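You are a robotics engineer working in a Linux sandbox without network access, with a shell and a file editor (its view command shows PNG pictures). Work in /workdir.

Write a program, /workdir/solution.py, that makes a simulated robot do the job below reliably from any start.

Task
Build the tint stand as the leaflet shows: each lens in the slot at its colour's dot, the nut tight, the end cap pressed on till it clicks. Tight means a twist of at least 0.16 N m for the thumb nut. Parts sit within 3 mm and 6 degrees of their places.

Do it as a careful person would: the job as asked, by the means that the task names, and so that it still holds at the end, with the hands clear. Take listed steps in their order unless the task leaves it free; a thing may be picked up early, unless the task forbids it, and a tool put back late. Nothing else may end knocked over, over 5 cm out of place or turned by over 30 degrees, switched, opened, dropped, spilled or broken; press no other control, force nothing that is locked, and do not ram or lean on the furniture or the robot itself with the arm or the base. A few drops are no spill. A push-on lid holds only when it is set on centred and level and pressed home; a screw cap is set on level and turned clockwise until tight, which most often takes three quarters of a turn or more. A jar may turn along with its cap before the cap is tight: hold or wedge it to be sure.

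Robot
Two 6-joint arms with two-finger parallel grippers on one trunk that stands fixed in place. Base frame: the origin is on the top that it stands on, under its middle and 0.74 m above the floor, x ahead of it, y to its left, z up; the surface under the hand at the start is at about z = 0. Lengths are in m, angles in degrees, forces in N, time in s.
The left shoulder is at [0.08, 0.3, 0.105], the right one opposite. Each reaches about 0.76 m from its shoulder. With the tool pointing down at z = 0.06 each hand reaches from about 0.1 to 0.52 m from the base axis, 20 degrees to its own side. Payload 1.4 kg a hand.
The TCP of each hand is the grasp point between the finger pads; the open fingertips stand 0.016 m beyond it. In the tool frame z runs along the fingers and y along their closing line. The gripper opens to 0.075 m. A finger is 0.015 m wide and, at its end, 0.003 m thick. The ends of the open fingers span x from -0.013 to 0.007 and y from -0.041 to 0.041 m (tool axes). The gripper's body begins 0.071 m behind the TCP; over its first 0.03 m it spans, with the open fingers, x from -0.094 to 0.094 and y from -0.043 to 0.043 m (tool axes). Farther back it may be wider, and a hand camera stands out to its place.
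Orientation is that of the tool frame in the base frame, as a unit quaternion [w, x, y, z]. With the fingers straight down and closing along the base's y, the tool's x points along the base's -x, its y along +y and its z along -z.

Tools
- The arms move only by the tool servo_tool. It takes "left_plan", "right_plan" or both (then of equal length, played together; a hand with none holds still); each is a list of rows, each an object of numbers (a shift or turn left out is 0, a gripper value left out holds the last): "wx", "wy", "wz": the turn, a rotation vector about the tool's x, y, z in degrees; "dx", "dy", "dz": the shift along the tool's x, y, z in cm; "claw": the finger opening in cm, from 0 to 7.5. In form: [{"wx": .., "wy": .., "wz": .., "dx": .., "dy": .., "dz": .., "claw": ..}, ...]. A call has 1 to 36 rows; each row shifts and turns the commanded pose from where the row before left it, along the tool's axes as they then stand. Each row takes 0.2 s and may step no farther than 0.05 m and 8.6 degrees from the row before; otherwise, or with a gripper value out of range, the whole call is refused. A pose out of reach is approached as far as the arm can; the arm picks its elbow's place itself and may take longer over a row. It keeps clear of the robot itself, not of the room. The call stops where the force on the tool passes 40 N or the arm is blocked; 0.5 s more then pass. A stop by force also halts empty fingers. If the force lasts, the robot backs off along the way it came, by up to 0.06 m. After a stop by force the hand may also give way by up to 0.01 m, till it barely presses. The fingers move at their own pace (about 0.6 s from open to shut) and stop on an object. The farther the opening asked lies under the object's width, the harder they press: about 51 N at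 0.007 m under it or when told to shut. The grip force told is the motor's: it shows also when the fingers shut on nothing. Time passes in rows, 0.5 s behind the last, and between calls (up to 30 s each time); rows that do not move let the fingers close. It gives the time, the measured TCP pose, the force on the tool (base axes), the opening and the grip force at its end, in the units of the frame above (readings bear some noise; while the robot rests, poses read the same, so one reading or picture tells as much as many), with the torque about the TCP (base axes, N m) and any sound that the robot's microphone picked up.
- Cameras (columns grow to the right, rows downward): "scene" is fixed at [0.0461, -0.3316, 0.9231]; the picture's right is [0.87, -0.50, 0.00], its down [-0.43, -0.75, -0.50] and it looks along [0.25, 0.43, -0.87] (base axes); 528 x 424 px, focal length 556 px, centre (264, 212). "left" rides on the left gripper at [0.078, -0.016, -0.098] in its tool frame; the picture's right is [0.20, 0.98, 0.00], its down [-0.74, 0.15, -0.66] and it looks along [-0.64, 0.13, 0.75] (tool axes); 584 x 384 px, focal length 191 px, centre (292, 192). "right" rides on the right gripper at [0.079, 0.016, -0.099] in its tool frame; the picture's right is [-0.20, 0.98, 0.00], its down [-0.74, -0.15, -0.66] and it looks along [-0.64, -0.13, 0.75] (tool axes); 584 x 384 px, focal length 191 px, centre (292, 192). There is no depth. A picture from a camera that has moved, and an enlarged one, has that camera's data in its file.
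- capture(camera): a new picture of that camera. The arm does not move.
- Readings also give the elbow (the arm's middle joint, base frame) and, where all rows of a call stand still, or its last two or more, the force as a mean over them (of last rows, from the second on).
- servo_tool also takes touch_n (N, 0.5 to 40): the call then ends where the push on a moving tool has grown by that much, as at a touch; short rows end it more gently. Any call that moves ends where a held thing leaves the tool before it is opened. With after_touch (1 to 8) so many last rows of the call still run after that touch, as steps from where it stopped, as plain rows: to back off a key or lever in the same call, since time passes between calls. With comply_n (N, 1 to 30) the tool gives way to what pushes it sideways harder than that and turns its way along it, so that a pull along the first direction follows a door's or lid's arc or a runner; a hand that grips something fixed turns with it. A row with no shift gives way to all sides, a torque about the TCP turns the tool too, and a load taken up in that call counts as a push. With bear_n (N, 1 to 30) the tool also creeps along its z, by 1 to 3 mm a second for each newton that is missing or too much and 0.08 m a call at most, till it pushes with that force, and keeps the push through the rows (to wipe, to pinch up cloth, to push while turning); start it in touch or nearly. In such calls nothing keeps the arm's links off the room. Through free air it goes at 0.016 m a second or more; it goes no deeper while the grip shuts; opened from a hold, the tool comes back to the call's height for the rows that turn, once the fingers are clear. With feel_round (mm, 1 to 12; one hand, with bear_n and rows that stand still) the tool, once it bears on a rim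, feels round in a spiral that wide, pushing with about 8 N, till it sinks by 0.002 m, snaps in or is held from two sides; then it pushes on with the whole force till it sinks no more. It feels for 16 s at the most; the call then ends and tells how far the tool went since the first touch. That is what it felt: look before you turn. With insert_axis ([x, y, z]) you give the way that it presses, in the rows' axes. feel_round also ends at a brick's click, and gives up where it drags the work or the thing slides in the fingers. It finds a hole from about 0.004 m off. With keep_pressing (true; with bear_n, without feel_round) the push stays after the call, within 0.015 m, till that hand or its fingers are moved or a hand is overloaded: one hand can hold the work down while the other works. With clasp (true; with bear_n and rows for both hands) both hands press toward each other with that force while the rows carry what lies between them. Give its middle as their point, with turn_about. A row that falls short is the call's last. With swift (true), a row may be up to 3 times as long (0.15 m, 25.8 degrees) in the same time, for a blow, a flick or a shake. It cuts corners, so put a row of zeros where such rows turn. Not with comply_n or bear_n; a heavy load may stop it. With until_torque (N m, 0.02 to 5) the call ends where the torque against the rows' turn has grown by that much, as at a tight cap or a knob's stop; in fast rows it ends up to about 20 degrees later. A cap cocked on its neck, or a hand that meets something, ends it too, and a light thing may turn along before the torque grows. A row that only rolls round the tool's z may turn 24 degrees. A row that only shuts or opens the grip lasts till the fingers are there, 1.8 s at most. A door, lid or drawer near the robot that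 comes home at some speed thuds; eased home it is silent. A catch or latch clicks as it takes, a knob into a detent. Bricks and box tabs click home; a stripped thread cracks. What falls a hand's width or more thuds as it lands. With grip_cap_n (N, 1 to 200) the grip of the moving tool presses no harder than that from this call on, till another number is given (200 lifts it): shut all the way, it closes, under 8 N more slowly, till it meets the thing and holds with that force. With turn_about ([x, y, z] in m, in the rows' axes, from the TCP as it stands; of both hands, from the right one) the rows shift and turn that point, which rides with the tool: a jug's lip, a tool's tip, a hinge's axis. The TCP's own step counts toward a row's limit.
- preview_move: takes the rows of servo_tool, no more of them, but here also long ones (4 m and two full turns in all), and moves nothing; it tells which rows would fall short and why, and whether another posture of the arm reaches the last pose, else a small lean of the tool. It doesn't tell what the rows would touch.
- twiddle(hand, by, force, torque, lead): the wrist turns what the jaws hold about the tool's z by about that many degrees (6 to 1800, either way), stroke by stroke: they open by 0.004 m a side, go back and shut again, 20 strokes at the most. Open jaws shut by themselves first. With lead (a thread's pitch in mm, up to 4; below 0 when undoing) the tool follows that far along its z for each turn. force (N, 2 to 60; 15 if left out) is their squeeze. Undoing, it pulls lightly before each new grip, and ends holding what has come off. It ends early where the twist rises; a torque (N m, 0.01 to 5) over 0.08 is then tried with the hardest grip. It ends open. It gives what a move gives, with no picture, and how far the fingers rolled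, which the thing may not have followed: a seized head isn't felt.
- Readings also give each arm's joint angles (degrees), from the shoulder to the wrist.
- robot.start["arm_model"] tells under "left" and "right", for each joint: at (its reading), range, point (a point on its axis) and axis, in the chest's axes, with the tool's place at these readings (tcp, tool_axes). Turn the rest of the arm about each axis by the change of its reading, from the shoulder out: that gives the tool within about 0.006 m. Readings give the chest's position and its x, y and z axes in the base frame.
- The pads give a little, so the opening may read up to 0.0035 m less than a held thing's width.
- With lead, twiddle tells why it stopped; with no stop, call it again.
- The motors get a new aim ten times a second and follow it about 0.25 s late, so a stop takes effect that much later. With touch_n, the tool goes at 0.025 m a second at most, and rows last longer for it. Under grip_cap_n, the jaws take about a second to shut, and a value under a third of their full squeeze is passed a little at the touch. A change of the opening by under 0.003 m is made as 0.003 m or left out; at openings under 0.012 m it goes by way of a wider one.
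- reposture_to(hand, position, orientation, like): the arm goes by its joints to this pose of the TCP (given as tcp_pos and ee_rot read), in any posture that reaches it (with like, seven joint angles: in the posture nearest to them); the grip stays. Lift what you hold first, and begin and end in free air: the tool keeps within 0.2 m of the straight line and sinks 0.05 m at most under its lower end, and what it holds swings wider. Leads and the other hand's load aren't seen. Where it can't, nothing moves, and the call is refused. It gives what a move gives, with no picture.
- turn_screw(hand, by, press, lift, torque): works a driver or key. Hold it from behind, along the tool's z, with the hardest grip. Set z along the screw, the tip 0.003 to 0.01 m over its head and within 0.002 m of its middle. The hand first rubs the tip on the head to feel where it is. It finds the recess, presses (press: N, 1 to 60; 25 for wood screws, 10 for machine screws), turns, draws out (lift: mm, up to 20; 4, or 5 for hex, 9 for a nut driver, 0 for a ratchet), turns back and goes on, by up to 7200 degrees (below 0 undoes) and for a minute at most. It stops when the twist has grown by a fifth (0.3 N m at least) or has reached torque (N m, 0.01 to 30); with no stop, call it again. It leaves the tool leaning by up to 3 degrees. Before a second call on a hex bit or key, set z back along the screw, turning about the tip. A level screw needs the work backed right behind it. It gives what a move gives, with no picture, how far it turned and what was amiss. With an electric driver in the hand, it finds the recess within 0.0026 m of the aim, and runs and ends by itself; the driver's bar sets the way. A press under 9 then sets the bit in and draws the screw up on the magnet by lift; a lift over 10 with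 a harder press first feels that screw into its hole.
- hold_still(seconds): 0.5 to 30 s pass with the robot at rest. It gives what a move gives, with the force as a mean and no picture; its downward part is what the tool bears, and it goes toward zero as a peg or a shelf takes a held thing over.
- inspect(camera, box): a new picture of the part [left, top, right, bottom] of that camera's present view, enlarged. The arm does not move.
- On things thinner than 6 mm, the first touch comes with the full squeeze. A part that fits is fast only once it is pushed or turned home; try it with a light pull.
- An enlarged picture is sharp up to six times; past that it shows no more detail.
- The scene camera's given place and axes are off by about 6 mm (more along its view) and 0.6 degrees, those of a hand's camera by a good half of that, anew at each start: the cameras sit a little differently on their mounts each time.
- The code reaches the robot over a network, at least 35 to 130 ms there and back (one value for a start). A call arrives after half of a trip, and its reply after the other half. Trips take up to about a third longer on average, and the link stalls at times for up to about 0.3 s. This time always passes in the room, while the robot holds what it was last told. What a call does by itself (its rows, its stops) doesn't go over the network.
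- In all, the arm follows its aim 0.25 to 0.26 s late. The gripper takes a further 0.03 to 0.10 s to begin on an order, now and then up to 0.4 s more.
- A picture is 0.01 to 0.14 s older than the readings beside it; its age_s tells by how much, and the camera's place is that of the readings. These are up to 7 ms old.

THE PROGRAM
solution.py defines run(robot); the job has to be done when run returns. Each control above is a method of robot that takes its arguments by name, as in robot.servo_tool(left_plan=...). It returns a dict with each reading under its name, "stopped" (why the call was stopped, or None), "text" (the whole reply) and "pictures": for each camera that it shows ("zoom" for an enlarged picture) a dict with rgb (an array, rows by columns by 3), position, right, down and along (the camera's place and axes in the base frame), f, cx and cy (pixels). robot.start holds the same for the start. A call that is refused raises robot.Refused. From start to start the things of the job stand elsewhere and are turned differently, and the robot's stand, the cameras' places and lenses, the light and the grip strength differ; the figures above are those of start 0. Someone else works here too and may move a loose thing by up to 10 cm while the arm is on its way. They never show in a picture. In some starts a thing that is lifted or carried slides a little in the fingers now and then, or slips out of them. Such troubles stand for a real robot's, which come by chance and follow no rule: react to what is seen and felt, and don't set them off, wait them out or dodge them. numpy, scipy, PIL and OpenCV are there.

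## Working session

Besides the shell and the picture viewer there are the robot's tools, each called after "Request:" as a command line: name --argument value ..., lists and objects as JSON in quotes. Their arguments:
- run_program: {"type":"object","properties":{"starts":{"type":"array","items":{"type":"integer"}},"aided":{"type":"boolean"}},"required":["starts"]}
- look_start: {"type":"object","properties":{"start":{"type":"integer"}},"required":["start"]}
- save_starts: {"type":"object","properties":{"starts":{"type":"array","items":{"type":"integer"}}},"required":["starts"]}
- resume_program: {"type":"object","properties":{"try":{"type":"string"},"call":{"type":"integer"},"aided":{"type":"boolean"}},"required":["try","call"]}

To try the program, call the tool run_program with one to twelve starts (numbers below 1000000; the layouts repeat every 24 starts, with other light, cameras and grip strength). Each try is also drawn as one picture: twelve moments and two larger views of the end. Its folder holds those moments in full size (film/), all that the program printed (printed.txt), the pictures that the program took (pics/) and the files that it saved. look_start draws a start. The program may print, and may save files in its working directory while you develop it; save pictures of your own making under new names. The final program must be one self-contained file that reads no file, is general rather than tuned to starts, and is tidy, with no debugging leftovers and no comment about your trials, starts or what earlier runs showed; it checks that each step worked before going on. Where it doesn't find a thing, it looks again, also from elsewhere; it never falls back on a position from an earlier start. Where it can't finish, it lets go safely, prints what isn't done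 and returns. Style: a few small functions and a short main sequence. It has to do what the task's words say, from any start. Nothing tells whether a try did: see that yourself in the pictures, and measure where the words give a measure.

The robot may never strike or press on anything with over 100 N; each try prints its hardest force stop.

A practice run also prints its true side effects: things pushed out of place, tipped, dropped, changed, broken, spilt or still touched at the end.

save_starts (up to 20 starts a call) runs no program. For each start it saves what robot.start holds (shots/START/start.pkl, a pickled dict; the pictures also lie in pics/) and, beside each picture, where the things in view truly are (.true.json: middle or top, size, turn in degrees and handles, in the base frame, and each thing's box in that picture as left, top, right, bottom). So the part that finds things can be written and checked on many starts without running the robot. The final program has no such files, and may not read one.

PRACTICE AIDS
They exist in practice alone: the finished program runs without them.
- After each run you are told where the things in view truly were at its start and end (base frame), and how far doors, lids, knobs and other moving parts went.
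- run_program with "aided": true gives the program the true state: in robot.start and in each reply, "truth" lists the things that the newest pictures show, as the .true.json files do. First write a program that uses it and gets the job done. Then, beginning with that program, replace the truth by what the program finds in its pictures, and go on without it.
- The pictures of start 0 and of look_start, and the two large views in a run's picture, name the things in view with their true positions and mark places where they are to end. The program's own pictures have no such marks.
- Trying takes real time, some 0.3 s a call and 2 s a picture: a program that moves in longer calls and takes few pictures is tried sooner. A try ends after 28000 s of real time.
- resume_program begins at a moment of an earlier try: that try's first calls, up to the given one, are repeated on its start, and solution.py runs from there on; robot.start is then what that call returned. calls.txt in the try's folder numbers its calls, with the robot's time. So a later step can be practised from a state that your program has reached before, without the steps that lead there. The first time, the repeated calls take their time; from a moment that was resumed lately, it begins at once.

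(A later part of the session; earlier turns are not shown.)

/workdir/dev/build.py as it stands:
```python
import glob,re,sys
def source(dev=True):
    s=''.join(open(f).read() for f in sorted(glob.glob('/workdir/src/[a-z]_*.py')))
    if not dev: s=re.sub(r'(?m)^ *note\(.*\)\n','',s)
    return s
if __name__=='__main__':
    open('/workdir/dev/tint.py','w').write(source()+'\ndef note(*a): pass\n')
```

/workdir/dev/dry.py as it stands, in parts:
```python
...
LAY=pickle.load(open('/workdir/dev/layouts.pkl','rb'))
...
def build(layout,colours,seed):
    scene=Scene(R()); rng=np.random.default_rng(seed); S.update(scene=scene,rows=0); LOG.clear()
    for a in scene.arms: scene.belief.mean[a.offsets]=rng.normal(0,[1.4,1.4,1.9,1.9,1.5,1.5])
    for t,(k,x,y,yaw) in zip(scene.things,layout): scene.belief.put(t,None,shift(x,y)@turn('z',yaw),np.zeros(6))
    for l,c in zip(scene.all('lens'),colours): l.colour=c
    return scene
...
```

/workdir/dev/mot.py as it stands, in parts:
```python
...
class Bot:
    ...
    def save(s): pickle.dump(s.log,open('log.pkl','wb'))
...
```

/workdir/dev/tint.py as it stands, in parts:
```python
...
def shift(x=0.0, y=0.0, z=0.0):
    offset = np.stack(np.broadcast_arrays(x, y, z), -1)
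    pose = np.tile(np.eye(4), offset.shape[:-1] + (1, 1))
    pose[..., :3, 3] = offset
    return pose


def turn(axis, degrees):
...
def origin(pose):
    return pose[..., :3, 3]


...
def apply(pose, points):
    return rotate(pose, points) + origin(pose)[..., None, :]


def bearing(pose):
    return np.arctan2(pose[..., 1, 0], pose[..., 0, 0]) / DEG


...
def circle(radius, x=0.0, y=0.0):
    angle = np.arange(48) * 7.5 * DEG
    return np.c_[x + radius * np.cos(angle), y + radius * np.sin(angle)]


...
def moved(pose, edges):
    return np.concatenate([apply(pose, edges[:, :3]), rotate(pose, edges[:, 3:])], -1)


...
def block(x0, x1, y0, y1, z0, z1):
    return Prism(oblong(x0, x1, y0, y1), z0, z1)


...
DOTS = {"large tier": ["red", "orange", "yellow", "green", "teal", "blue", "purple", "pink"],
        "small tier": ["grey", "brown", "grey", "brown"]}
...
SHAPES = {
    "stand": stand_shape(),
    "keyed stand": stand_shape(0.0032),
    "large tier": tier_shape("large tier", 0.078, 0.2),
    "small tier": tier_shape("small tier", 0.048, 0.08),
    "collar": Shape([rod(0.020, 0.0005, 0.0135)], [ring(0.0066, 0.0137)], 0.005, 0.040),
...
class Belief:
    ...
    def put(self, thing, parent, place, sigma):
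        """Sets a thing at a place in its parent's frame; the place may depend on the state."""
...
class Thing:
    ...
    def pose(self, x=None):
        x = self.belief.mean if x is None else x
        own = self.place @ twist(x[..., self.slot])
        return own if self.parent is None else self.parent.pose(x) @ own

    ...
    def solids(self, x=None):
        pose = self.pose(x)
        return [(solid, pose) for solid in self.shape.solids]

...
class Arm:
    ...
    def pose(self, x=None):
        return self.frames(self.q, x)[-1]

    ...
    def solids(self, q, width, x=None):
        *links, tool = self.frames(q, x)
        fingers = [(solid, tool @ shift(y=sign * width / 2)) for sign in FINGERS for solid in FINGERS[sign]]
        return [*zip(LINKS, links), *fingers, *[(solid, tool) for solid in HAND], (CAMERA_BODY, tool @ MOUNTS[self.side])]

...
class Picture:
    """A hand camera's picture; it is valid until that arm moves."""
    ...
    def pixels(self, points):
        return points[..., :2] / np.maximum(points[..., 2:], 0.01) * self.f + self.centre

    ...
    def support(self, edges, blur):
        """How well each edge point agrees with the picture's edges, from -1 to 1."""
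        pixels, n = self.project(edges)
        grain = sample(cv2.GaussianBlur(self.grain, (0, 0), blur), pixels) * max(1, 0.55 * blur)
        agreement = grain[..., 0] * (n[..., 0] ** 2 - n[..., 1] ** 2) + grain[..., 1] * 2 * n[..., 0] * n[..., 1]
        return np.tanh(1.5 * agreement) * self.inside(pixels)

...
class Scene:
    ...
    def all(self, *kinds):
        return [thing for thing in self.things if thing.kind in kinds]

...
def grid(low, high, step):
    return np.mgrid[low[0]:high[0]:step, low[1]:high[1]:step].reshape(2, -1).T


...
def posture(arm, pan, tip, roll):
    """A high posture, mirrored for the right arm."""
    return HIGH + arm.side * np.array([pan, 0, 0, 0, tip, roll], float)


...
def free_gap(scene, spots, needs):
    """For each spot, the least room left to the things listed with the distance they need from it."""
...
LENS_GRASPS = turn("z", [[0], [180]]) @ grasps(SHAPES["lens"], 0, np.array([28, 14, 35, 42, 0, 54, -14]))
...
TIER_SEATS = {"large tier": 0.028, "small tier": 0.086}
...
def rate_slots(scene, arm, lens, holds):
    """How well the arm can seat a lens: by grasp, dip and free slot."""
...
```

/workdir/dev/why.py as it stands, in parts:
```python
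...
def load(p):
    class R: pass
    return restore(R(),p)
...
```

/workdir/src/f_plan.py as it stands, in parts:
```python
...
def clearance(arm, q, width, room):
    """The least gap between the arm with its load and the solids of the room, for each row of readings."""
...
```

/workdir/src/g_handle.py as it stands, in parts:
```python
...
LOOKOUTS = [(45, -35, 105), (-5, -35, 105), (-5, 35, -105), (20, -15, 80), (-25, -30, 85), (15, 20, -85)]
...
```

```bash
cd /workdir && cat src/i_fallen.py src/j_lens.py
```

```text
# ---------------------------------------------------------------- a lens that has fallen

WHITE = 0.37
OUTLINE = moved(turn("x", 90), trace(level(np.r_[np.roll(circle(0.021), -40, 0)[:41], oblong(-0.009, 0.009, -LENS_MIDDLE, -0.019)[[3, 0, 1, 2]]], 0)))


def likeness(picture, lens, table):
    """How much each pixel's colour is like that of a lens, from 0 to 1, given the table's colour."""
    tints, wanted = picture.tones - table - WHITE, np.array(TINTS[lens.colour])
    light, hue = tints.mean(2, keepdims=True), wanted - wanted.mean()
    strength = np.clip((tints - light) @ hue / (hue @ hue), 0.6, 1.8)[..., None]
    hue_miss = norm(tints - light - strength * hue, axis=2) / (0.12 + 0.2 * norm(hue))
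    return np.exp(-hue_miss ** 2 - ((light[..., 0] - wanted.mean()) / (0.3 + 0.7 * norm(hue))) ** 2).astype(np.float32)


def surfaces(scene):
    """Points over the table, the racks and the tiers, as high as a lying and as a standing lens."""
    points = level(grid(*WORK_AREA, 0.005), 0.005)
    for thing in scene.all("rack") + scene.all(*DOTS):
        over = thing.shape.solids[0].heights(level(apply(inv(thing.pose()), points)[:, :2], 0.005)).max(1) < 0
        points[over, 2] = origin(thing.pose())[2] + PLATE + 0.005
    return np.r_[points, points + [0, 0, 0.022]]


def colour_votes(scene, picture, lens, points):
    """How much of the lens's colour a picture shows at each point, where no known thing accounts for it."""
    arm = picture.arm
    arm.table = np.median(sample(picture.tones, open_table(scene, picture)[1]), axis=0)
    like = likeness(picture, lens, arm.table)
    patches = (cv2.GaussianBlur(like, (0, 0), 1.2) - 1.8 * cv2.GaussianBlur(like, (0, 0), 18))[..., None]
    votes = sample(patches, picture.pixels(apply(inv(arm.camera()), points)))[:, 0]
    votes[votes < 0.2] = 0
    votes[votes > 0] *= scene.in_sight(picture, points[votes > 0], scene.belief.mean)
    return votes


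def colour_spots(scene, lens):
    """The few spots, likeliest first, where pictures from high up show the colour of a lens."""
    points, votes = surfaces(scene), 0
    for arm in scene.arms:
        arm.grip(0.013)
        for lookout in LOOKOUTS[:3] + LOOKOUTS[4:]:
            travel(scene, arm, posture(arm, *lookout + scene.random.normal(0, 2 * scene.troubles, 3)))
            votes = votes + colour_votes(scene, arm.picture(), lens, points)
        park(scene, arm)
    best = np.argsort(-votes)[:1500]
    points, votes = points[best], votes[best]
    distances = norm(points[:, None] - points, axis=2)
    density = np.exp(-(distances / 0.02) ** 2) @ votes * np.exp(-norm(points - lens.lost_at, axis=1) / 0.25)
    for _ in range(3):
        note("spot", points[density.argmax()], density.max())
        yield points[density.argmax()]
        density[distances[density.argmax()] < 0.06] = 0


def outline_contrast(view, centres, reach):
    """How well the outline of a lens at these poses of its centre parts its colour from the rest of a view."""
    picture, camera, like = view
    pixels, normals = picture.project(moved(inv(camera) @ centres, OUTLINE))
    reach = reach * picture.f / norm(origin(centres[0]) - origin(camera))
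    like = cv2.GaussianBlur(like, (0, 0), reach / 2)[..., None]
    return abs(((sample(like, pixels + reach * normals) - sample(like, pixels - reach * normals))[..., 0] * picture.inside(pixels)).mean(1))


def search_lens(scene, views, spot):
    """The pose of a lens near a spot that suits some views best."""
    best = shift(*spot + [0, 0, 0.008])[None]
    others = np.array([origin(thing.pose() @ CENTRE) for thing in scene.all("lens") if thing.known()])
    for scale in np.geomspace(1, 0.03, 14):
        draws = np.repeat(best, 4000 // len(best), 0) @ twist(scene.random.normal(0, scale * spread(14, 14, 60, 60), (4000, 6)))
        draws[::3] = draws[::3] @ turn("y", scene.random.uniform(0, 360, len(draws[::3])))
        draws = np.r_[best, draws]
        score = sum(outline_contrast(view, draws, (2 + 6 * scale) * MM) for view in views)
        score -= norm(origin(draws)[:, None] - others, axis=2).min(1) < 0.012
        best = draws[np.argsort(100 * np.maximum(-apply(draws, OUTLINE[:, :3])[..., 2].min(1), 0) * (1 - scale) - score)[:40]]
    note("searched", score.max() / len(views), origin(best[0]))
    return best[0] @ inv(CENTRE)


def slot_places(tier, colour):
    """The poses, in a tier's frame, of a lens in the slots of this colour, either way round."""
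    slots = spokes(tier.kind)[np.array(DOTS[tier.kind]) == colour] @ shift(SLOT_RADIUS[tier.kind], 0, PLATE - SLOT_DEPTH)
    return [slot @ turn("z", way) for slot in slots for way in (90, -90)]


def settle_lens(scene, picture, lens, pose):
    """Takes a lens to stand in a slot, if there is one at this pose and it fits there, or else to lie at the pose."""
    slots = list(product(scene.all("rack"), RACK_PLACES))
    slots += [(tier, place) for tier in scene.all(*DOTS) for colour in DOTS[tier.kind] for place in slot_places(tier, colour)]
    holder, place = min(slots, key=lambda slot: norm(origin(slot[0].pose() @ slot[1] @ CENTRE - pose @ CENTRE)))
    if norm(origin(holder.pose() @ place @ CENTRE - pose @ CENTRE)) < 0.008:
        scene.belief.put(lens, holder, place, IN_HAND)
        if scene.observe(picture, lens, 0.75):
            return
    scene.belief.put(lens, None, pose, spread(1.5, 1.5, 3, 3))
    if not scene.observe(picture, lens, 0.55):
        lens.place = None


def examine(scene, lens, spot):
    """Looks closely at a spot from several sides; tells whether the lens lies there."""
    arm, views = scene.nearest_arm(spot), []
    arm.grip(0.075)
    x, y, _ = spot - origin(arm_base(arm.side))
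    for aside in -70, 70, 0:
        azimuths = np.arctan2(y, x) / DEG + aside + np.arange(-45, 46, 15)
        tools = np.vstack([shift(*spot) @ grasps(SHAPES["lens"], azimuths, lean) @ shift(z=-0.05) for lean in (0, 15, 30, 45)])
        scores = rate(scene, arm, [tools], [], 0.075) - np.tile(abs(azimuths - azimuths[3]), 4) / 60
        if scores.max() > -np.inf:
            travel(scene, arm, arm.reading(tools[scores.argmax()]))
            picture = scene.zoom(arm, spot[None], 0.06)
            views.append((picture, arm.camera(), likeness(picture, lens, arm.table)))
    if views:
        settle_lens(scene, picture, lens, search_lens(scene, views, spot))
    park(scene, arm)
    return lens.known()


def find_lens(scene, lens):
    if not any(examine(scene, lens, spot) for spot in colour_spots(scene, lens)):
        raise Trouble(f"cannot find the {lens}")


MEETING = np.array([0.33, 0, 0.26])


def odd_grasps():
    """Grasps of a lens from all sides, across its rim and across its faces, and how well they lead on to the usual ones."""
    rim, faces = SHAPES["lens by its rim"], SHAPES["lens"]
    across = [turn("x", side) @ grasps(rim, 90, lean) for side in (90, -90) for lean in (-20, 0, 20, 35)]
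    edgewise = inv(CENTRE) @ shift(z=0.003) @ grasps(faces, np.array([0, 180]), 14)
    for shape, angles, poses in (rim, np.r_[-45:46:15, 135:226:15], across), (faces, AZIMUTHS[::2], edgewise):
        poses = (CENTRE @ turn("y", angles)[:, None] @ poses).reshape(-1, 4, 4)
        yield shape, poses, 3 * poses[:, 2, 2] - 2 * abs(poses[:, 2, 1]) if shape is rim else np.full(len(poses), -1)


def pick_anyhow(scene, lens):
    """Picks a lens by whichever grasp is free."""
    grazed, choices = [thing for thing in scene.all("rack", "lens", "leaflet", *DOTS) if thing.known() and thing is not lens], []
    for arm, (lens.shape, poses, worths) in product(scene.arms, odd_grasps()):
        scores = rate_tools(scene, arm, lens, [lens.pose() @ poses], grazed=grazed) + worths / 2
        choices.append((scores.max(), arm, lens.shape, poses[scores.argmax()]))
    _, arm, lens.shape, grasp = choices[best_of([choice[0] for choice in choices], f"pick up the {lens}")[0]]
    note("anyhow", [round(c[0], 1) for c in choices], untwist(grasp))
    pick(scene, arm, lens, grasp)


def meeting_postures(scene, giver, taker, lens, poses):
    """For each grasp of the taker: the readings of both arms where they meet with most ease, and how much that is."""
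    places = twist(np.c_[scene.random.normal(MEETING, 0.03, (6000, 3)), Rotation.random(6000, scene.random).as_rotvec()])
    giving = giver.exact_reading(giver.tool_for(places))
    fit = np.flatnonzero(giver.leeway(giving).min(1) > 15)
    fit = fit[clearance(giver, giving[fit], giver.width, obstacles(scene, giver) + [(TABLE, HERE, 0)]) > 0.025]
    taking = taker.exact_reading(places[fit, None, None] @ poses[:, None] @ [HERE, lens.shape.back])
    ease = np.minimum(taker.leeway(taking).min((2, 3)), giver.leeway(giving[fit]).min(1)[:, None])
    best = ease.argmax(0)
    return zip(giving[fit[best]], taking[best, np.arange(len(poses))], ease.max(0))


def hand_over(scene, lens, wanted, merits):
    """Passes a held lens to the other hand: by one of the wanted grasps, or else by one that may lead there."""
    giver, taker, choices = lens.parent, scene.other(lens.parent), []
    still = solids_of(thing for thing in scene.found() if thing is not lens) + [(TABLE, HERE, 0)]
    offers = [(SHAPES["lens"], wanted, merits + 20), *odd_grasps()]
    for lens.shape, poses, worths in offers:
        for grasp, worth, (giving, taking, ease) in zip(poses, worths, meeting_postures(scene, giver, taker, lens, poses)):
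            if worth > -np.inf and ease > 6:
                room = still + [(*pair, 0) for pair in giver.solids(giving, giver.width)]
                gap = min(*clearance(taker, taking, opening(lens), room), *clearance(taker, taking[:1], lens.shape.width, room))
                choices.append((worth + np.log(gap * min(ease, 20)) if gap > 1.5 * MM else -np.inf, lens.shape, grasp, giving))
        if any(choice[0] > 0 for choice in choices):
            break
    _, lens.shape, grasp, giving = choices[best_of([choice[0] for choice in choices] + [-np.inf], f"pass on the {lens}")[0]]
    note("handing", giver.name, lens.shape.width, untwist(grasp), giving, max(c[0] for c in choices))
    travel(scene, giver, giving)
    check_hold(scene, giver)
    pick(scene, taker, lens, grasp)


# ---------------------------------------------------------------- lenses

LENS_GRASPS = turn("z", [[0], [180]]) @ grasps(SHAPES["lens"], 0, np.array([28, 14, 35, 42, 0, 54, -14]))
SWAYS, RELEASE = np.array([0, -5, 5]), 0.0135
TIER_SEATS = {"large tier": 0.028, "small tier": 0.086}
DIPS = [(9.5, 7.5), (-9.5, 7.5), (9.5, 3), (-9.5, 3), (9.5, -2), (-9.5, -2)]


def leaning(slot, dip, share, along, across, height):
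    """A lens over its slot (in mm), leaning by a share of a dip: to one end of its tab and outward."""
    (pitch, roll), inward = dip, np.sign(inv(slot)[..., 1, 3])
    corner = shift(0.009 * np.sign(pitch))
    lean = corner @ turn("y", share * pitch) @ turn("x", share * inward * roll) @ inv(corner)
    return slot @ shift(np.sign(pitch) * along * MM, -np.sign(roll) * inward * across * MM, height * MM) @ lean


def free_slots(scene, lens):
    """The tier that a lens belongs to and the poses in it that are still open to the lens."""
    tier = next(tier for tier in scene.all(*DOTS) if lens.colour in DOTS[tier.kind])
    taken = [origin(other.place) for other in scene.children(tier) if other is not lens]
    return tier, np.array([slot for slot in slot_places(tier, lens.colour) if all(norm(origin(slot) - spot) > 0.01 for spot in taken)])


def rate_slots(scene, arm, lens, holds):
    """How well the arm can seat a lens: by grasp, dip and free slot."""
    tier, slots = free_slots(scene, lens)
    base = tier.pose() if tier.parent is scene.stand else scene.stand.pose() @ shift(z=TIER_SEATS[tier.kind])
    dipped = base @ np.array([leaning(slots, dip, 1, 0, 0, 10) for dip in DIPS]) @ holds[:, None, None]
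    seated = np.broadcast_to(base @ slots @ holds[:, None, None], dipped.shape)
    others = [thing for thing in stack(scene) if thing not in (tier, lens)]
    return rate_tools(scene, arm, lens, [dipped, seated], [tier], others) + np.array(DIPS)[:, 1:] / 5


def rate_leans(scene, lens):
    """How well a lens can be seated with the usual grasps: by arm, side and lean."""
    scores = np.array([rate_slots(scene, arm, lens, LENS_GRASPS[0]).max((1, 2)) for arm in scene.arms])
    return (scores - 0.2 * np.arange(scores.shape[1]))[:, None].repeat(2, 1)


def rate_picks(scene, lens, sway=HERE):
    """How well a lens can be picked with the usual grasps: by arm, side and lean."""
    return np.array([rate_tools(scene, arm, lens, [lens.seat() @ sway @ LENS_GRASPS], [lens.parent]) for arm in scene.arms])


def picks_at(scene, rack, place):
    """How well each lens of a rack could be picked if that stood at another place."""
    before, rack.place = rack.place, place @ inv(rack.pose()) @ rack.place
    block_, others = rack.shape.solids[0], solids_of(thing for thing in scene.found() if thing.root() is not rack)
    free = all(block_.gap(solid, inv(place) @ pose) > 0.005 for solid, pose, _ in others)
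    scores = np.array([rate_picks(scene, lens) if free else np.full((2, *LENS_GRASPS.shape[:2]), -np.inf) for lens in scene.children(rack)])
    rack.place = before
    return scores


def draw_rack(scene, rack):
    """Where some lenses of a rack are out of reach, slides it a little by one that is not."""
    lenses = scene.children(rack)
    merits, now = np.array([rate_leans(scene, lens) for lens in lenses]), np.array([rate_picks(scene, lens) for lens in lenses])
    worth = lambda picks: np.maximum((picks + merits).max((1, 2, 3)), -30)
    if worth(now).min() > -30:
        return
    rack.home = rack.pose() if rack.home is None else rack.home
    places = rack.home @ (turn("z", AZIMUTHS[::4]) @ shift(0.036) @ turn("z", -AZIMUTHS[::4]))[:, None] @ turn("z", np.arange(-20, 21, 10))
    places = places.reshape(-1, 4, 4)
    then = np.array([picks_at(scene, rack, place) for place in places])
    gains = np.array([worth(picks).sum() - worth(now).sum() for picks in then])
    scores = np.where(gains > 15, gains, -np.inf)[:, None, None, None, None] + now + then
    note("draw", worth(now).round(1), gains.max().round(1), scores.max().round(1))
    if scores.max() > -np.inf:
        p, k, a, *g = best_of(scores, "draw the rack")
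        arm, move = scene.arms[a], places[p] @ inv(rack.pose())
        note("draw", lenses[k], arm.name, g, origin(places[p]) - origin(rack.pose()), bearing(move), worth(then[p]).round(1))
        take_hold(scene, arm, lenses[k], LENS_GRASPS[tuple(g)])
        arm.push(*shift(z=0.002) @ np.array([HERE, move]) @ arm.pose())
        scene.belief.put(rack, None, places[p], spread(3, 0.2, 0.1, 3))
        let_go(arm, lenses[k])
        confirm(scene, arm, rack)
        park(scene, arm)


def fetch_lens(scene, lens):
    """Picks a lens, if possible with the arm, from the side and at the lean that suit one of its slots too.

    A lens has play in its rack, so a hand at the end of its reach may sway it a little."""
    if lens.parent in scene.all("rack"):
        draw_rack(scene, lens.parent)
    scores = np.array([rate_picks(scene, lens, turn("x", sway)) - abs(sway) / 4 for sway in SWAYS]) + np.maximum(rate_leans(scene, lens), -30)
    if scores.max() == -np.inf:
        return pick_anyhow(scene, lens)
    s, a, *g = best_of(scores, f"move the {lens}")
    note("lens choice", a, g[1], SWAYS[s], scores.max().round(1))
    pick(scene, scene.arms[a], lens, LENS_GRASPS[tuple(g)], turn("x", SWAYS[s]))


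def choose_slot(scene, lens):
    """Gives the tier, the slot and the dips that suit the held lens, after passing it between the hands if need be."""
    tier, slots = free_slots(scene, lens)
    for _ in range(4):
        arm, grasp, lens.shape = lens.parent, inv(lens.pose()) @ lens.parent.pose(), SHAPES["lens"]
        scores = rate_slots(scene, arm, lens, grasp[None])[0]
        if abs(grasp[1, 1]) > 0.9 and grasp[2, 2] < -0.5 and scores.max() > -np.inf:
            k = scores.max(0).argmax()
            return tier, slots[k], [DIPS[d] for d in np.argsort(-scores[:, k])[:2] if scores[d, k] > -np.inf]
        hand_over(scene, lens, np.vstack(LENS_GRASPS), rate_leans(scene, lens)[int(arm is scene.arms[0])].ravel())
    raise Trouble(f"no pose to seat the {lens}")


def slips_in(scene, arm, tier, slot, dip, doubt):
    """Dips a corner of the tab into the slot, feels for its wall and its end, rights the lens and pushes it home.

    Lifts it again if it stayed out."""
    lens, aim = arm.held, slot @ shift(*scene.random.normal(0, doubt, 2))
    scene.belief.loosen(tier.slot, spread(0.2, 0.1, 0.2, 1.5))
    line_up(scene, arm, tier, leaning(aim, dip, 1, -2.5, -1.2, 15), apply(slot, lens.shape.corners))
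    steps = [(1, -2.5, -1.2, 8.3), (1, -2.5, 1.4, 8.3), (1, -1.5, 0, 8), (1, 2.5, 0, 8), (0.6, 2, 0, 4.5), (0, 0, 0, 0)]
    arm.push(*[arm.tool_for(tier.pose() @ leaning(aim, dip, *step)) for step in steps], stride=0.002)
    scene.belief.loosen(tier.slot, spread(0.2, 0.3, 0.5, 1.5))
    scene.belief.loosen(arm.wobble, 2 * WOBBLE)
    look_twice(scene, tier, lens, around=apply(lens.pose(), lens.shape.corners))
    inside = origin(inv(tier.pose() @ slot) @ lens.pose())[2] < 2.5 * MM
    note("PECK", dip, untwist(inv(tier.pose() @ slot) @ lens.pose()) * np.repeat([1000, 1 / DEG], 3), arm.reply[arm.name + "_wrist_force"])
    if not inside:
        arm.push(arm.tool_for(tier.pose() @ slot @ shift(z=0.018)))
    scene.belief.loosen(arm.wobble, 2 * WOBBLE)
    return inside


def square_tier(scene, arm, tier):
    """Turns a tier, by the held lens in its slot, back to the middle of its play on the shaft."""
    for _ in range(3):
        stand = scene.stand.pose()
        back = turn("z", -bearing(inv(stand) @ tier.pose()))
        note("square", bearing(back))
        if abs(bearing(back)) < 1.4:
            return
        arm.step(before=stand @ back @ inv(stand))
        scene.belief.put(tier, scene.stand, lambda x: back @ tier.place @ twist(x[..., tier.slot]), SPUN * (1 + abs(bearing(back)) / 4))
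        look_twice(scene, tier, around=apply(arm.held.pose(), arm.held.shape.corners))


def seat_lens(scene, lens):
    """Takes a lens to the slot at its colour's dot."""
    lens.shape = SHAPES["lens"]
    if lens.parent not in scene.arms:
        fetch_lens(scene, lens)
    tier, slot, dips = choose_slot(scene, lens)
    arm = lens.parent
    note("lens choice dips", dips)
    travel(scene, arm, arm.reading(arm.tool_for(tier.pose() @ leaning(slot, dips[0], 1, -2.5, 0, 26))))
    if not any(slips_in(scene, arm, tier, slot, dips[n % len(dips)], min(0.15 * n, 0.7) * MM) for n in range(8)):
        raise Trouble(f"the {lens} does not go into its slot")
    square_tier(scene, arm, tier)
    scene.belief.put(lens, tier, slot, SEATED)
    let_go(arm, lens, RELEASE)
    seen = look_twice(scene, tier, lens, around=apply(lens.pose(), lens.shape.corners))[1]
    park(scene, arm)
    if seen < SURE and look_twice(scene, lens)[0] < SURE:
        lens.lose()
        raise Trouble(f"the {lens} is not seen in its slot")
    off = untwist(inv(tier.pose() @ slot) @ lens.pose())
    note("SEATED", seen, off * np.repeat([1000, 1 / DEG], 3))
    if norm(off[:3]) > 2.5 * MM or norm(off[3:]) > 8 * DEG:
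        raise Trouble(f"the {lens} does not sit right")
```

```bash
cd /workdir && cat dev/dry.py dev/ed.py dev/mk.py dev/pecks.py; ls dev; ls runs | tail -15
```

```text
"""kinematic dry run, no perception"""
import sys,os,pickle,time; sys.path.insert(0,'/workdir/dev')
os.environ['OMP_NUM_THREADS']='1'; os.environ['OPENBLAS_NUM_THREADS']='1'
import tint; from tint import *
np.set_printoptions(precision=3,suppress=True,linewidth=200)
LAY=pickle.load(open('/workdir/dev/layouts.pkl','rb'))
LOG=[]; S={}
def note(*a):
    if a[0] in('anyhow','handing','lens choice','!! trouble','station','stand at','carry','draw'): LOG.append(' '.join(map(str,a)))
tint.note=note
class R:
    class Refused(Exception): pass
    start=None
def read(arm,reply):
    arm.q=np.array([0,-12,86,84,0,0.]); arm.width=.075; arm.reply={'left_wrist_force':0,'right_wrist_force':0,'left_ft_torque':[0,0,1],'right_ft_torque':[0,0,1],'text':'','stopped':None}
Arm.read=read
def play(arm,path,rest=3,**o):
    S['rows']+=len(path)+rest+2.5
    lee=arm.leeway(path).min()
    if lee<-3: LOG.append('LIMIT %s %s %s'%(arm.name,arm.leeway(path).min(0).round(1),S.get('step')))
    arm.q=arm.aim=path[-1]; return False
Arm.play=play
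def grip(arm,w,force=200):
    if arm.held: return
    if w==0:
        w=S['picking'].shape.width-MM
    arm.width=w
Arm.grip=grip
def feel_down(arm,f,s):
    st=S['scene'].stand; h=ON_STUD[arm.held.kind]
    arm.push(shift(z=h-origin(inv(st.pose())@arm.held.pose())[2])@arm.pose()); return True
Arm.feel_down=feel_down
tint.look=lambda scene,arm,*things,around=None:[True]*len(things)
tint.survey=lambda *a,**k:None
tint.get_ready=lambda scene:[park(scene,a) for a in scene.arms]
tint.touch_down=lambda arm,place:arm.push(arm.tool_for(place))
Scene.zoom=lambda *a,**k:None
tint.flat_votes=lambda p,stand,yaws:-abs((yaws+180)%360-180)
def stroke(scene,arm,nut,c):
    arm.play(grip_nut(scene,arm,nut,6)); arm.grip(.04)
    scene.belief.put(nut,scene.stand,shift(z=max(height_of(scene,nut)-.004,seat_of(scene,nut))),np.zeros(6)); return height_of(scene,nut)<seat_of(scene,nut)+1e-4
tint.stroke=stroke
_c=tint.carry_to
def carry_to(scene,thing,place,*a):
    note('carry',thing,origin(thing.pose())[:2],origin(place)[:2]); return _c(scene,thing,place,*a)
tint.carry_to=carry_to
_p=tint.take_hold
def take_hold(scene,arm,thing,*a):
    S['picking']=thing
    return _p(scene,arm,thing,*a)
tint.take_hold=take_hold
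def build(layout,colours,seed):
    scene=Scene(R()); rng=np.random.default_rng(seed); S.update(scene=scene,rows=0); LOG.clear()
    for a in scene.arms: scene.belief.mean[a.offsets]=rng.normal(0,[1.4,1.4,1.9,1.9,1.5,1.5])
    for t,(k,x,y,yaw) in zip(scene.things,layout): scene.belief.put(t,None,shift(x,y)@turn('z',yaw),np.zeros(6))
    for l,c in zip(scene.all('lens'),colours): l.colour=c
    return scene
def go(scene,upto=99):
    done=[]
    try:
        tint.get_ready(scene)
        for step,name in LEAFLET[:upto]:
            part=next(t for t in scene.things if name in(t.kind,t.colour) and t not in done); S['step']=name
            tint.persist(scene,step,part); done.append(part)
    except Trouble as e: return 'FAIL %s: %s at %s'%(name,e,origin(part.pose()) if part.known() else None)
    return 'ok'
if __name__=='__main__':
    for s in map(int,sys.argv[1:]):
        t=time.time(); scene=build(*LAY[s],s); r=go(scene)
        print(s,r,'%.0fs rows %.0fs'%(time.time()-t,S['rows']*.2),flush=True)
        print('    ',' | '.join(l[12:] for l in LOG if l.startswith('lens')))
        for l in LOG:
            if not l.startswith('lens'): print('    ',l)
def sub(p,a,b,n=1):
    p=p if p.startswith('/') else '/workdir/'+p
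    s=open(p).read(); assert a in s,(p,a); open(p,'w').write(s.replace(a,b) if n==0 else s.replace(a,b,n))
def between(p,a,b,new):
    p='/workdir/'+p; s=open(p).read(); i=s.index(a); j=s.index(b,i) if b else len(s); open(p,'w').write(s[:i]+new+s[j:])
A,B,C,D,E,F,G,H,I,J,K=['src/'+n+'.py' for n in 'a_base b_arm c_move d_see e_find f_plan g_handle h_build i_fallen j_lens k_main'.split()]
"""writes solution.py: self-contained, with (log) or without a log writer"""
import sys; sys.path.insert(0,'/workdir/dev')
import build
LOG='''

import time
np.set_printoptions(precision=4, suppress=True, linewidth=200)
_S = {"n": 0, "t": 0, "t0": time.time(), "log": None}


def note(*a):
    if _S["log"] is None:
        _S["log"] = open("log.txt", "w")
    if a[0] == "DONE":
        a = ("DONE", a[1], "real %.0f" % (time.time() - _S["t0"]), origin(a[2].stand.pose()), bearing(a[2].stand.pose()))
    print("[%d %.0fs]" % (_S["n"], _S["t"]), *a, file=_S["log"], flush=True)


class _Wrap:
    def __init__(s, robot):
        s._r, s.start, s.Refused = robot, robot.start, robot.Refused

    def __getattr__(s, name):
        def call(**k):
            if time.time() - _S["t0"] > 7000:
                raise SystemExit("too long")
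            r = getattr(s._r, name)(**k)
            _S["n"] += 1
            _S["t"] = r.get("time", _S["t"])
            for line in r.get("text", "").split("\\n"):
                if "heard" in line:
                    note(line)
            return r
        return call


_fit, _run = Scene.fit, run


def _logged_fit(scene, picture, thing, *a):
    before = thing.pose()
    q, x, P = _fit(scene, picture, thing, *a)
    if thing in scene.things:
        note("  fit", picture.arm.name, thing, q and round(q, 2), (untwist(inv(before) @ thing.pose(x)) * np.repeat([1000, 1 / DEG], 3)).round(1), origin(thing.pose(x)), round(bearing(thing.pose(x))))
    return q, x, P


def _traced(name):
    f = globals()[name]

    def g(*a, **k):
        note(name, *[str(getattr(v, "name", v)) for v in a if isinstance(v, (Thing, Arm, str))])
        return f(*a, **k)
    globals()[name] = g


Scene.fit = _logged_fit
for _n in "pick set_down park carry_to recover put_aside find_flat find_lens hand_over pick_anyhow examine check_stand survey".split():
    _traced(_n)


def run(robot):
    _run(_Wrap(robot))
'''
open('/workdir/solution.py','w').write(build.source(True)+LOG if sys.argv[1]=='log' else build.source(False))
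import re,glob,sys,collections
S=collections.defaultdict(list)
for f in sorted(sum([glob.glob(f'/workdir/runs/{p}*/log.txt') for p in sys.argv[1:]],[])):
    cur=None; last=None
    for l in open(f):
        m=re.search(r'lens choice (\d) (\d) (-?\d)',l)
        if m: last=(int(m[1]),int(m[2]))
        m=re.search(r'\] pick (\w+) (\w+) lens',l)
        if m: cur=[m[2],m[1],last and last[1],[]]
        m=re.search(r'PECK \((.*?), (.*?)\) \[(.*?)\]',l)
        if m and cur:
            if not cur[3]: S[tuple(cur[:3])+(float(m[1]),float(m[2]))].append(cur[3])
            cur[3].append(float(m[3].split()[2])<2.5)
for k in sorted(S,key=str):
    v=S[k]; print(k,len(v),'first %.2f'%(sum(x[0] for x in v)/len(v)),[len(x) for x in v if len(x)>1])
__pycache__
bench.py
build.py
cal1.pkl
cal1.py
cal2.py
collect.py
dims.py
dims2.py
dry.py
dry2.py
ed.py
exp.py
exp2.py
full.py
gen1.py
harness.py
inject.py
j4.py
kin.py
lay2.py
layouts.pkl
meas.py
meas2.py
meas3.py
mk.py
mot.py
near.py
pecks.py
plotlay.py
poses1.pkl
raw.pkl
reach.py
refine.py
seatq.py
sv.py
synth.py
t1.py
t2.py
t3.py
t4.py
t5.py
t6.py
t7.py
t8.py
tint.py
truth12.py
vis.py
why.py
why2.py
why3.py
055_start58
055_start59
056_start12
056_start13
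056_start14
056_start15
056_start16
056_start17
056_start18
056_start19
056_start20
056_start21
056_start22
056_start23
057_start17
```

```bash
cd /workdir && python3 dev/build.py && cat > dev/stat.py <<'EOF'
import sys; sys.path.insert(0,'/workdir/dev')
from dry import *
import tint
scene=build(*LAY[17],17)
for a in scene.arms: scene.belief.mean[a.offsets]=0
for a in scene.arms: a.q=a.aim=posture(a,-5,-20,-55)
print([(t.kind,origin(t.pose())[:2].round(3),round(bearing(t.pose()))) for t in scene.things[:12]])
print([l.colour for l in scene.all('lens')])
for t in scene.things[:12]:
    if t.kind not in('rack','leaflet','stand'): t.place=shift(2,2)
st=scene.stand; st.shape=SHAPES['keyed stand']
big,small=scene.all(*DOTS)
lens=scene.all('lens')[0]
def ev(x,y,yaw):
    st.place=shift(x,y)@turn('z',yaw); out=[]
    for tier,cols in ((big,DOTS['large tier']),(small,['grey','brown'])):
        scene.belief.put(tier,st,shift(z=TIER_SEATS[tier.kind]),np.zeros(6))
        for c in cols:
            lens.colour=c
            s=np.array([rate_slots(scene,a,lens,LENS_GRASPS[0]).max((0,1)) for a in scene.arms])
            s=s.reshape(2,-1,2).max(2)
            out+=list(s.T)
    small.parent=None; small.place=shift(2,2)
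    return np.array(out)
half=int(sys.argv[1])
for x in [(0.24,0.30),(0.27,0.33)][half]:
  for y in (-0.15,-0.12,-0.09,-0.06,-0.03):
    t=time.time()
    gap=free_gap(scene,np.array([[x,y]]),[(th.solids()[:1],0) for th in scene.all('rack','leaflet')])[0]
    if gap<0.085: print(x,y,'gap %.3f'%gap); continue
    r=[]
    for yaw in (0,11,22,34,45,56,67,79):
        o=ev(x,y,yaw); r.append('%d:%d/%.1f'%(yaw,(o.max(1)==-np.inf).sum(),np.sort(o.max(1))[(o.max(1)==-np.inf).sum()]))
    print(x,y,'gap %.3f'%gap,' '.join(r),'%.0fs'%(time.time()-t),flush=True)
EOF
(timeout 200 python3 dev/stat.py 0 > /tmp/s0.txt 2>&1 &) ; timeout 200 python3 dev/stat.py 1 > /tmp/s1.txt 2>&1; sleep 3; cat /tmp/s0.txt /tmp/s1.txt
```

```text
[('large tier', array([ 0.137, -0.119]), 15), ('small tier', array([ 0.35 , -0.425]), 106), ('rack', array([ 0.642, -0.355]), -49), ('rack', array([0.202, 0.077]), -55), ('stand', array([ 0.481, -0.21 ]), -149), ('leaflet', array([ 0.49 , -0.065]), 46), ('collar', array([ 0.402, -0.12 ]), 0), ('spacer', array([ 0.25, -0.19]), 0), ('spacer', array([ 0.33 , -0.265]), 0), ('drum', array([ 0.36 , -0.025]), 0), ('nut', array([ 0.53, -0.4 ]), 0), ('cap', array([ 0.535, -0.485]), 0)]
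['grey', 'yellow', 'purple', 'teal', 'brown', 'red', 'blue', 'brown', 'orange', 'pink', 'green', 'grey']
0.24 -0.15 gap 0.125 0:0/-1.1 11:0/-1.5 22:0/-2.5 34:0/-2.5 45:0/-2.5 56:0/-2.5 67:0/-2.4 79:0/-1.6 7s
0.24 -0.12 gap 0.100 0:0/-1.5 11:0/-1.0 22:0/-1.7 34:0/-2.2 45:0/-2.0 56:0/-1.3 67:0/-1.3 79:0/-1.3 7s
0.24 -0.09 gap 0.076
0.24 -0.06 gap 0.051
0.24 -0.03 gap 0.026
0.3 -0.15 gap 0.159 0:0/-1.3 11:0/-1.2 22:0/-1.2 34:0/-2.3 45:0/-2.5 56:0/-1.4 67:0/-1.1 79:0/-1.0 6s
0.3 -0.12 gap 0.135 0:0/-1.0 11:0/-1.1 22:0/-1.2 34:0/-1.3 45:0/-1.4 56:0/-1.2 67:0/-1.1 79:0/-1.0 6s
0.3 -0.09 gap 0.110 0:0/-0.9 11:0/-0.9 22:0/-0.9 34:0/-1.2 45:0/-1.3 56:0/-1.2 67:0/-1.1 79:0/-1.0 7s
0.3 -0.06 gap 0.085 0:0/-1.0 11:0/-0.9 22:0/-0.9 34:0/-0.9 45:0/-0.9 56:0/-1.2 67:0/-1.1 79:0/-1.0 7s
0.3 -0.03 gap 0.061
[('large tier', array([ 0.137, -0.119]), 15), ('small tier', array([ 0.35 , -0.425]), 106), ('rack', array([ 0.642, -0.355]), -49), ('rack', array([0.202, 0.077]), -55), ('stand', array([ 0.481, -0.21 ]), -149), ('leaflet', array([ 0.49 , -0.065]), 46), ('collar', array([ 0.402, -0.12 ]), 0), ('spacer', array([ 0.25, -0.19]), 0), ('spacer', array([ 0.33 , -0.265]), 0), ('drum', array([ 0.36 , -0.025]), 0), ('nut', array([ 0.53, -0.4 ]), 0), ('cap', array([ 0.535, -0.485]), 0)]
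['grey', 'yellow', 'purple', 'teal', 'brown', 'red', 'blue', 'brown', 'orange', 'pink', 'green', 'grey']
0.27 -0.15 gap 0.142 0:0/-1.1 11:0/-1.5 22:0/-2.1 34:0/-2.7 45:0/-2.6 56:0/-1.7 67:0/-1.9 79:0/-1.0 6s
0.27 -0.12 gap 0.117 0:0/-1.0 11:0/-1.1 22:0/-1.2 34:0/-1.6 45:0/-1.3 56:0/-1.4 67:0/-1.3 79:0/-1.1 7s
0.27 -0.09 gap 0.093 0:0/-1.0 11:0/-0.9 22:0/-0.9 34:0/-0.9 45:0/-1.1 56:0/-1.2 67:0/-1.2 79:0/-1.1 7s
0.27 -0.06 gap 0.068
0.27 -0.03 gap 0.044
0.33 -0.15 gap 0.157 0:0/-1.1 11:0/-1.2 22:0/-1.5 34:0/-3.4 45:0/-2.5 56:0/-1.2 67:0/-1.0 79:0/-1.0 6s
0.33 -0.12 gap 0.138 0:0/-1.0 11:0/-1.1 22:0/-1.2 34:0/-1.3 45:0/-1.2 56:0/-1.1 67:0/-1.0 79:0/-1.0 6s
0.33 -0.09 gap 0.118 0:0/-1.0 11:0/-0.9 22:0/-0.9 34:0/-1.1 45:0/-1.3 56:0/-1.2 67:0/-1.1 79:0/-1.0 6s
0.33 -0.06 gap 0.099 0:0/-1.0 11:0/-1.0 22:0/-0.9 34:0/-0.9 45:0/-0.9 56:0/-1.0 67:0/-1.1 79:0/-1.0 6s
0.33 -0.03 gap 0.078
```

```bash
cd /workdir && for s in 12 13 14 15 16 18 19 20 21 22 23; do echo $s $(grep -m3 -E 'fit .* leaflet' runs/056_start$s/log.txt | cut -c1-45 | tr '\n' '|'); done; grep -E 'fit|park|survey|trouble' runs/056_start12/log.txt | head -40 | cut -c1-60
```

```text
12 [35 42s] fit left leaflet 0.97 [ 3.5 -0.6 |
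13 [37 44s] fit left leaflet 0.98 [ 3.3 -3.2 |
14 [34 43s] fit left leaflet 0.96 [-4.9 -2. -|
15 [19 31s] fit left leaflet 1.0 [-1.8 2.5 -0|
16 [38 44s] fit left leaflet 0.92 [-2.2 -9.8 |
18 [19 30s] fit left leaflet 0.99 [ 1.4 -3.6 |
19 [33 40s] fit left leaflet 0.98 [ 2.5 3.4 -|
20 [32 43s] fit left leaflet 0.94 [-13.3 7.7|
21 [18 30s] fit left leaflet 1.0 [-2.4 3.1 -0|
22 [19 30s] fit left leaflet 1.0 [ 6.8 -6.7 -1|
23 [37 42s] fit left leaflet 1.0 [-12. -2.5 |
[1 3s] park left
[7 12s] park right
[12 18s] survey
[17 30s]   fit left large tier 0.94 [-1.4 -5.3 -0.  -0.  -0.
[18 30s]   fit left small tier 0.2 [ -1.6  -6.3   0.    0.  
[19 30s]   fit left small tier 0.21 [-1.5  0.4 -0.   0.   0.
[20 30s]   fit left rack 0.86 [-3.5  2.2 -0.1 -0.1  0.   3. 
[21 30s]   fit left rack 0.26 [ 4.7  2.1 -0.   0.   0.  -3.5
[22 30s]   fit left rack 0.26 [  3.3 -21.3   0.   -0.    0. 
[23 30s]   fit left stand 0.78 [-8.  -2.3 -0.   0.   0.   0.
[24 30s]   fit left collar 0.31 [-8.9 -9.6  0.  -0.  -0.   0
[24 30s]   fit left spacer 0.29 [ 7.1 -1.2  0.  -0.  -0.   0
[24 30s]   fit left drum 0.27 [ -8.4 -12.3   0.    0.   -0. 
[24 30s]   fit left nut 0.26 [ 3.1  1.3  0.   0.  -0.   0. ]
[24 30s]   fit left cap 0.34 [ 2.2 -4.3  0.   0.   0.   0. ]
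[25 30s]   fit left collar 0.87 [-0.4 -9.3  0.   0.   0.   0
[25 30s]   fit left spacer 0.35 [-7.5  2.  -0.  -0.   0.   0
[25 30s]   fit left drum 0.96 [ 0.2 -2.4  0.  -0.  -0.   0. 
[25 30s]   fit left nut 0.37 [-5.  -4.9  0.   0.   0.   0. ]
[25 30s]   fit left cap 0.29 [ 0.1 -8.   0.   0.  -0.   0. ]
[25 30s]   fit left drum 0.96 [ 0.2 -2.4  0.  -0.  -0.   0. 
[26 30s]   fit left collar 0.96 [-0.7 -2.   0.  -0.  -0.   0
[26 30s]   fit left spacer 0.37 [-1.2  2.3 -0.  -0.   0.   0
[26 30s]   fit left drum 0.82 [-1.4  1.6 -0.   0.  -0.   0. 
[26 30s]   fit left nut 0.31 [-6.3  0.8 -0.   0.  -0.   0. ]
[26 30s]   fit left cap 0.45 [-2.5 -2.8  0.  -0.  -0.   0. ]
[26 30s]   fit left collar 0.97 [-0.7 -2.   0.  -0.  -0.   0
[27 30s]   fit left collar 0.13 [-4.1 -6.7 -0.   0.  -0.   0
[27 30s]   fit left spacer 0.19 [-1.6 -1.4 -0.   0.   0.   0
[27 30s]   fit left drum 0.16 [-2.   2.8  0.  -0.  -0.   0. 
[27 30s]   fit left nut 0.15 [-4.2  2.  -0.  -0.  -0.   0. ]
[27 30s]   fit left cap 0.22 [ 0.2 -0.9 -0.  -0.  -0.   0. ]
[28 30s]   fit left collar 0.4 [ 1.9 -0.3 -0.   0.   0.   0.
[28 30s]   fit left spacer 0.43 [-1.4  0.3  0.   0.   0.   0
[28 30s]   fit left drum 0.32 [ 2.9  2.6 -0.  -0.  -0.   0. 
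[28 30s]   fit left nut 0.99 [-5.1 -8.9  0.1  0.   0.   0. ]
[28 30s]   fit left cap 0.37 [-1.8 -7.1  0.   0.  -0.   0. ]
[28 30s]   fit left nut 0.99 [-5.1 -8.9  0.1  0.   0.   0. ]
[31 42s]   fit left large tier 0.98 [-2.4 -6.3  0.   0.   0.
[32 42s]   fit left rack 0.9 [ 0.6 -0.8 -0.  -0.   0.   0.1]
```

```bash
cd /workdir && cat > dev/wall.py <<'EOF'
import sys; sys.path.insert(0,'/workdir/dev')
from dry import *
W=block(0.2,0.3,-1,1,0,1.2)
for s in range(24):
    scene=build(*LAY[s],s); L=scene.all('leaflet')[0].pose()
    pts=np.vstack([apply(inv(L)@t.pose(),t.shape.corners) for t in scene.things if t.kind!='leaflet'])
    base=origin(inv(L))
    print(s,'leaf',origin(L)[:2].round(2),round(bearing(L)),"x' range",pts[:,0].min().round(3),pts[:,0].max().round(3),"y'",pts[:,1].min().round(2),pts[:,1].max().round(2),'robot',base[:2].round(2))
scene=build(*LAY[17],17); L=scene.all('leaflet')[0].pose()
for a in scene.arms: scene.belief.mean[a.offsets]=0
tint.ROOMY=0.2
for a in scene.arms:
  for lo in LOOKOUTS+[(-5,-20,-55)]:
    qs=np.array([posture(a,p,*lo[1:]) for p in (-45,-35,-25,-15,-5,5,15,30,45)])
    print(a.name,lo,(clearance(a,qs,0.02,[(W,L,0)])*1000).round())
EOF
python3 dev/wall.py; ls shots | head -50
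```

```text
0 leaf [0.53 0.1 ] -3 x' range -0.469 -0.023 y' -0.4 0.43 robot [-0.52 -0.13]
1 leaf [0.53 0.01] -3 x' range -0.383 0.019 y' -0.55 0.3 robot [-0.53 -0.04]
2 leaf [0.54 0.16] 1 x' range -0.418 0.044 y' -0.45 0.39 robot [-0.54 -0.15]
3 leaf [0.51 0.08] 2 x' range -0.387 0.042 y' -0.56 0.31 robot [-0.51 -0.06]
4 leaf [ 0.54 -0.02] 0 x' range -0.387 0.019 y' -0.39 0.33 robot [-0.54  0.02]
5 leaf [ 0.53 -0.06] -1 x' range -0.401 0.016 y' -0.43 0.35 robot [-0.53  0.06]
6 leaf [ 0.47 -0.1 ] 2 x' range -0.375 -0.011 y' -0.39 0.42 robot [-0.47  0.12]
7 leaf [0.52 0.  ] 1 x' range -0.38 -0.014 y' -0.46 0.34 robot [-0.51  0.01]
8 leaf [0.53 0.33] 1 x' range -0.448 0.002 y' -0.44 0.33 robot [-0.54 -0.32]
9 leaf [ 0.54 -0.13] -1 x' range -0.423 0.097 y' -0.36 0.43 robot [-0.54  0.12]
10 leaf [0.49 0.08] 2 x' range -0.422 -0.021 y' -0.36 0.41 robot [-0.49 -0.06]
11 leaf [0.54 0.  ] -2 x' range -0.404 0.052 y' -0.44 0.38 robot [-0.54 -0.02]
12 leaf [ 0.52 -0.05] -2 x' range -0.424 0.002 y' -0.4 0.42 robot [-0.52  0.03]
13 leaf [ 0.53 -0.04] -2 x' range -0.382 -0.009 y' -0.35 0.35 robot [-0.53  0.02]
14 leaf [ 0.55 -0.17] 2 x' range -0.374 0.074 y' -0.32 0.49 robot [-0.54  0.19]
15 leaf [0.53 0.27] -4 x' range -0.443 -0.039 y' -0.45 0.38 robot [-0.51 -0.31]
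16 leaf [ 0.55 -0.06] 1 x' range -0.384 0.023 y' -0.34 0.47 robot [-0.55  0.07]
17 leaf [ 0.49 -0.06] 46 x' range -0.404 -0.043 y' -0.4 0.39 robot [-0.29  0.4 ]
18 leaf [0.52 0.03] -1 x' range -0.346 0.038 y' -0.46 0.37 robot [-0.52 -0.04]
19 leaf [ 0.52 -0.17] -3 x' range -0.383 0.003 y' -0.43 0.45 robot [-0.53  0.14]
20 leaf [ 0.55 -0.02] 1 x' range -0.49 0.015 y' -0.49 0.36 robot [-0.55  0.03]
21 leaf [0.53 0.12] -4 x' range -0.357 0.09 y' -0.51 0.33 robot [-0.52 -0.16]
22 leaf [0.51 0.14] -4 x' range -0.399 -0.042 y' -0.38 0.45 robot [-0.5  -0.18]
23 leaf [ 0.53 -0.05] 1 x' range -0.399 -0.018 y' -0.37 0.36 robot [-0.53  0.06]
left (45, -35, 105) [175. 136.  99.  67.  39.  11. -10. -31. -48.]
left (-5, -35, 105) [175. 136.  99.  67.  39.  11. -10. -31. -48.]
left (-5, 35, -105) [ 83.  47.  12. -22. -49. -67. -64. -63. -51.]
left (20, -15, 80) [179. 147. 109.  73.  35.   0. -28. -55. -62.]
left (-25, -30, 85) [178. 142. 103.  67.  38.  11. -14. -46. -59.]
left (15, 20, -85) [ 77.  45.  20.   1. -21. -42. -55. -57. -58.]
left (-5, -20, -55) [142. 116.  90.  65.  39.  11. -10. -42. -67.]
right (45, -35, 105) [200. 200. 200. 200. 200. 200. 200. 200. 200.]
right (-5, -35, 105) [200. 200. 200. 200. 200. 200. 200. 200. 200.]
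right (-5, 35, -105) [200. 200. 200. 200. 200. 200. 200. 200. 200.]
right (20, -15, 80) [200. 200. 200. 200. 200. 200. 200. 200. 200.]
right (-25, -30, 85) [200. 200. 200. 200. 200. 200. 200. 200. 200.]
right (15, 20, -85) [200. 200. 200. 200. 200. 200. 200. 200. 200.]
right (-5, -20, -55) [200. 200. 200. 200. 200. 200. 200. 200. 200.]
0
1
10
11
12
13
14
15
16
17
18
19
2
20
21
22
23
3
4
5
6
7
8
9
```

```bash
cd /workdir && cat > dev/wall2.py <<'EOF'
import sys; sys.path.insert(0,'/workdir/dev')
from dry import *
from PIL import Image
ims=[]
for s in range(24):
    st=pickle.load(open(f'shots/{s}/start.pkl','rb')); d=st['pictures']['scene']
    cam=np.eye(4); cam[:3]=np.c_[d['right'],d['down'],d['along'],d['position']]
    pic=Picture(None,d); t=time.time()
    edges=np.vstack(SHAPES['leaflet'].marks)[::2]
    pts=grid((0.2,-0.5),(0.72,0.5),0.012)
    poses=(shift(*pts.T)[:,None]@turn('z',np.arange(-60,61,4))).reshape(-1,4,4)
    sc=pic.support(moved(inv(cam)@poses,edges),4).mean(1)
    b=poses[sc.argmax()]; tr=LAY[s][0][5]
    far=(norm(origin(poses)-origin(b),axis=1)>0.06)|(abs(bearing(poses)-bearing(b))>12)
    print(s,origin(b)[:2],round(bearing(b)),'%.2f next %.2f'%(sc.max(),sc[far].max()),'true',np.round(tr[1:],3),'%.1fs'%(time.time()-t))
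    im=np.array(d['rgb']).copy()
    for p in pic.pixels(moved(inv(cam)@b,edges)[:,:3]): cv2.circle(im,tuple(int(v) for v in p),2,(255,0,0),-1)
    if s in(0,8,14,17,19,6): ims.append(im)
Image.fromarray(np.vstack([np.hstack(ims[:3]),np.hstack(ims[3:])])).save('/tmp/w.png')
EOF
python3 dev/wall2.py
```

```text
0 [0.548 0.112] -4 0.56 next 0.40 true [ 0.529  0.098 -3.   ] 2.1s
1 [0.536 0.016] -4 0.52 next 0.39 true [ 0.527  0.013 -3.   ] 1.8s
2 [0.308 0.004] -40 0.51 next 0.49 true [0.537 0.155 1.   ] 1.6s
3 [0.248 0.196] 56 0.59 next 0.57 true [0.51  0.082 2.   ] 1.4s
4 [0.308 0.076] 60 0.54 next 0.53 true [ 0.538 -0.023  0.   ] 1.6s
5 [ 0.548 -0.008] -12 0.46 next 0.46 true [ 0.528 -0.065 -1.   ] 1.3s
6 [ 0.512 -0.092] 0 0.59 next 0.42 true [ 0.472 -0.1    2.   ] 1.2s
7 [0.548 0.016] -4 0.50 next 0.47 true [0.515 0.002 1.   ] 1.4s
8 [0.548 0.316] 0 0.77 next 0.62 true [0.533 0.329 1.   ] 1.3s
9 [0.368 0.112] -44 0.70 next 0.70 true [ 0.538 -0.132 -1.   ] 1.3s
10 [0.5   0.076] 0 0.62 next 0.54 true [0.487 0.076 2.   ] 1.3s
11 [0.536 0.004] 0 0.57 next 0.41 true [ 0.537  0.    -2.   ] 1.2s
12 [ 0.536 -0.068] 12 0.44 next 0.40 true [ 0.52  -0.053 -2.   ] 1.3s
13 [ 0.512 -0.044] 0 0.53 next 0.48 true [ 0.531 -0.044 -2.   ] 1.3s
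14 [ 0.56  -0.248] 16 0.62 next 0.58 true [ 0.547 -0.174  2.   ] 1.2s
15 [0.548 0.316] 0 0.72 next 0.53 true [ 0.526  0.275 -4.   ] 1.3s
16 [ 0.548 -0.032] 0 0.49 next 0.46 true [ 0.549 -0.062  1.   ] 1.2s
17 [ 0.5   -0.044] 44 0.69 next 0.50 true [ 0.49  -0.065 46.   ] 1.4s
18 [0.488 0.052] -8 0.49 next 0.41 true [ 0.517  0.028 -1.   ] 1.4s
19 [0.392 0.004] -52 0.54 next 0.50 true [ 0.518 -0.169 -3.   ] 1.2s
20 [ 0.56 -0.02] 0 0.48 next 0.41 true [ 0.551 -0.02   1.   ] 1.4s
21 [0.608 0.4  ] -52 0.49 next 0.49 true [ 0.526  0.119 -4.   ] 1.3s
22 [0.524 0.148] 0 0.71 next 0.46 true [ 0.51   0.145 -4.   ] 1.2s
23 [ 0.212 -0.5  ] 52 0.47 next 0.46 true [ 0.528 -0.054  1.   ] 1.2s
```

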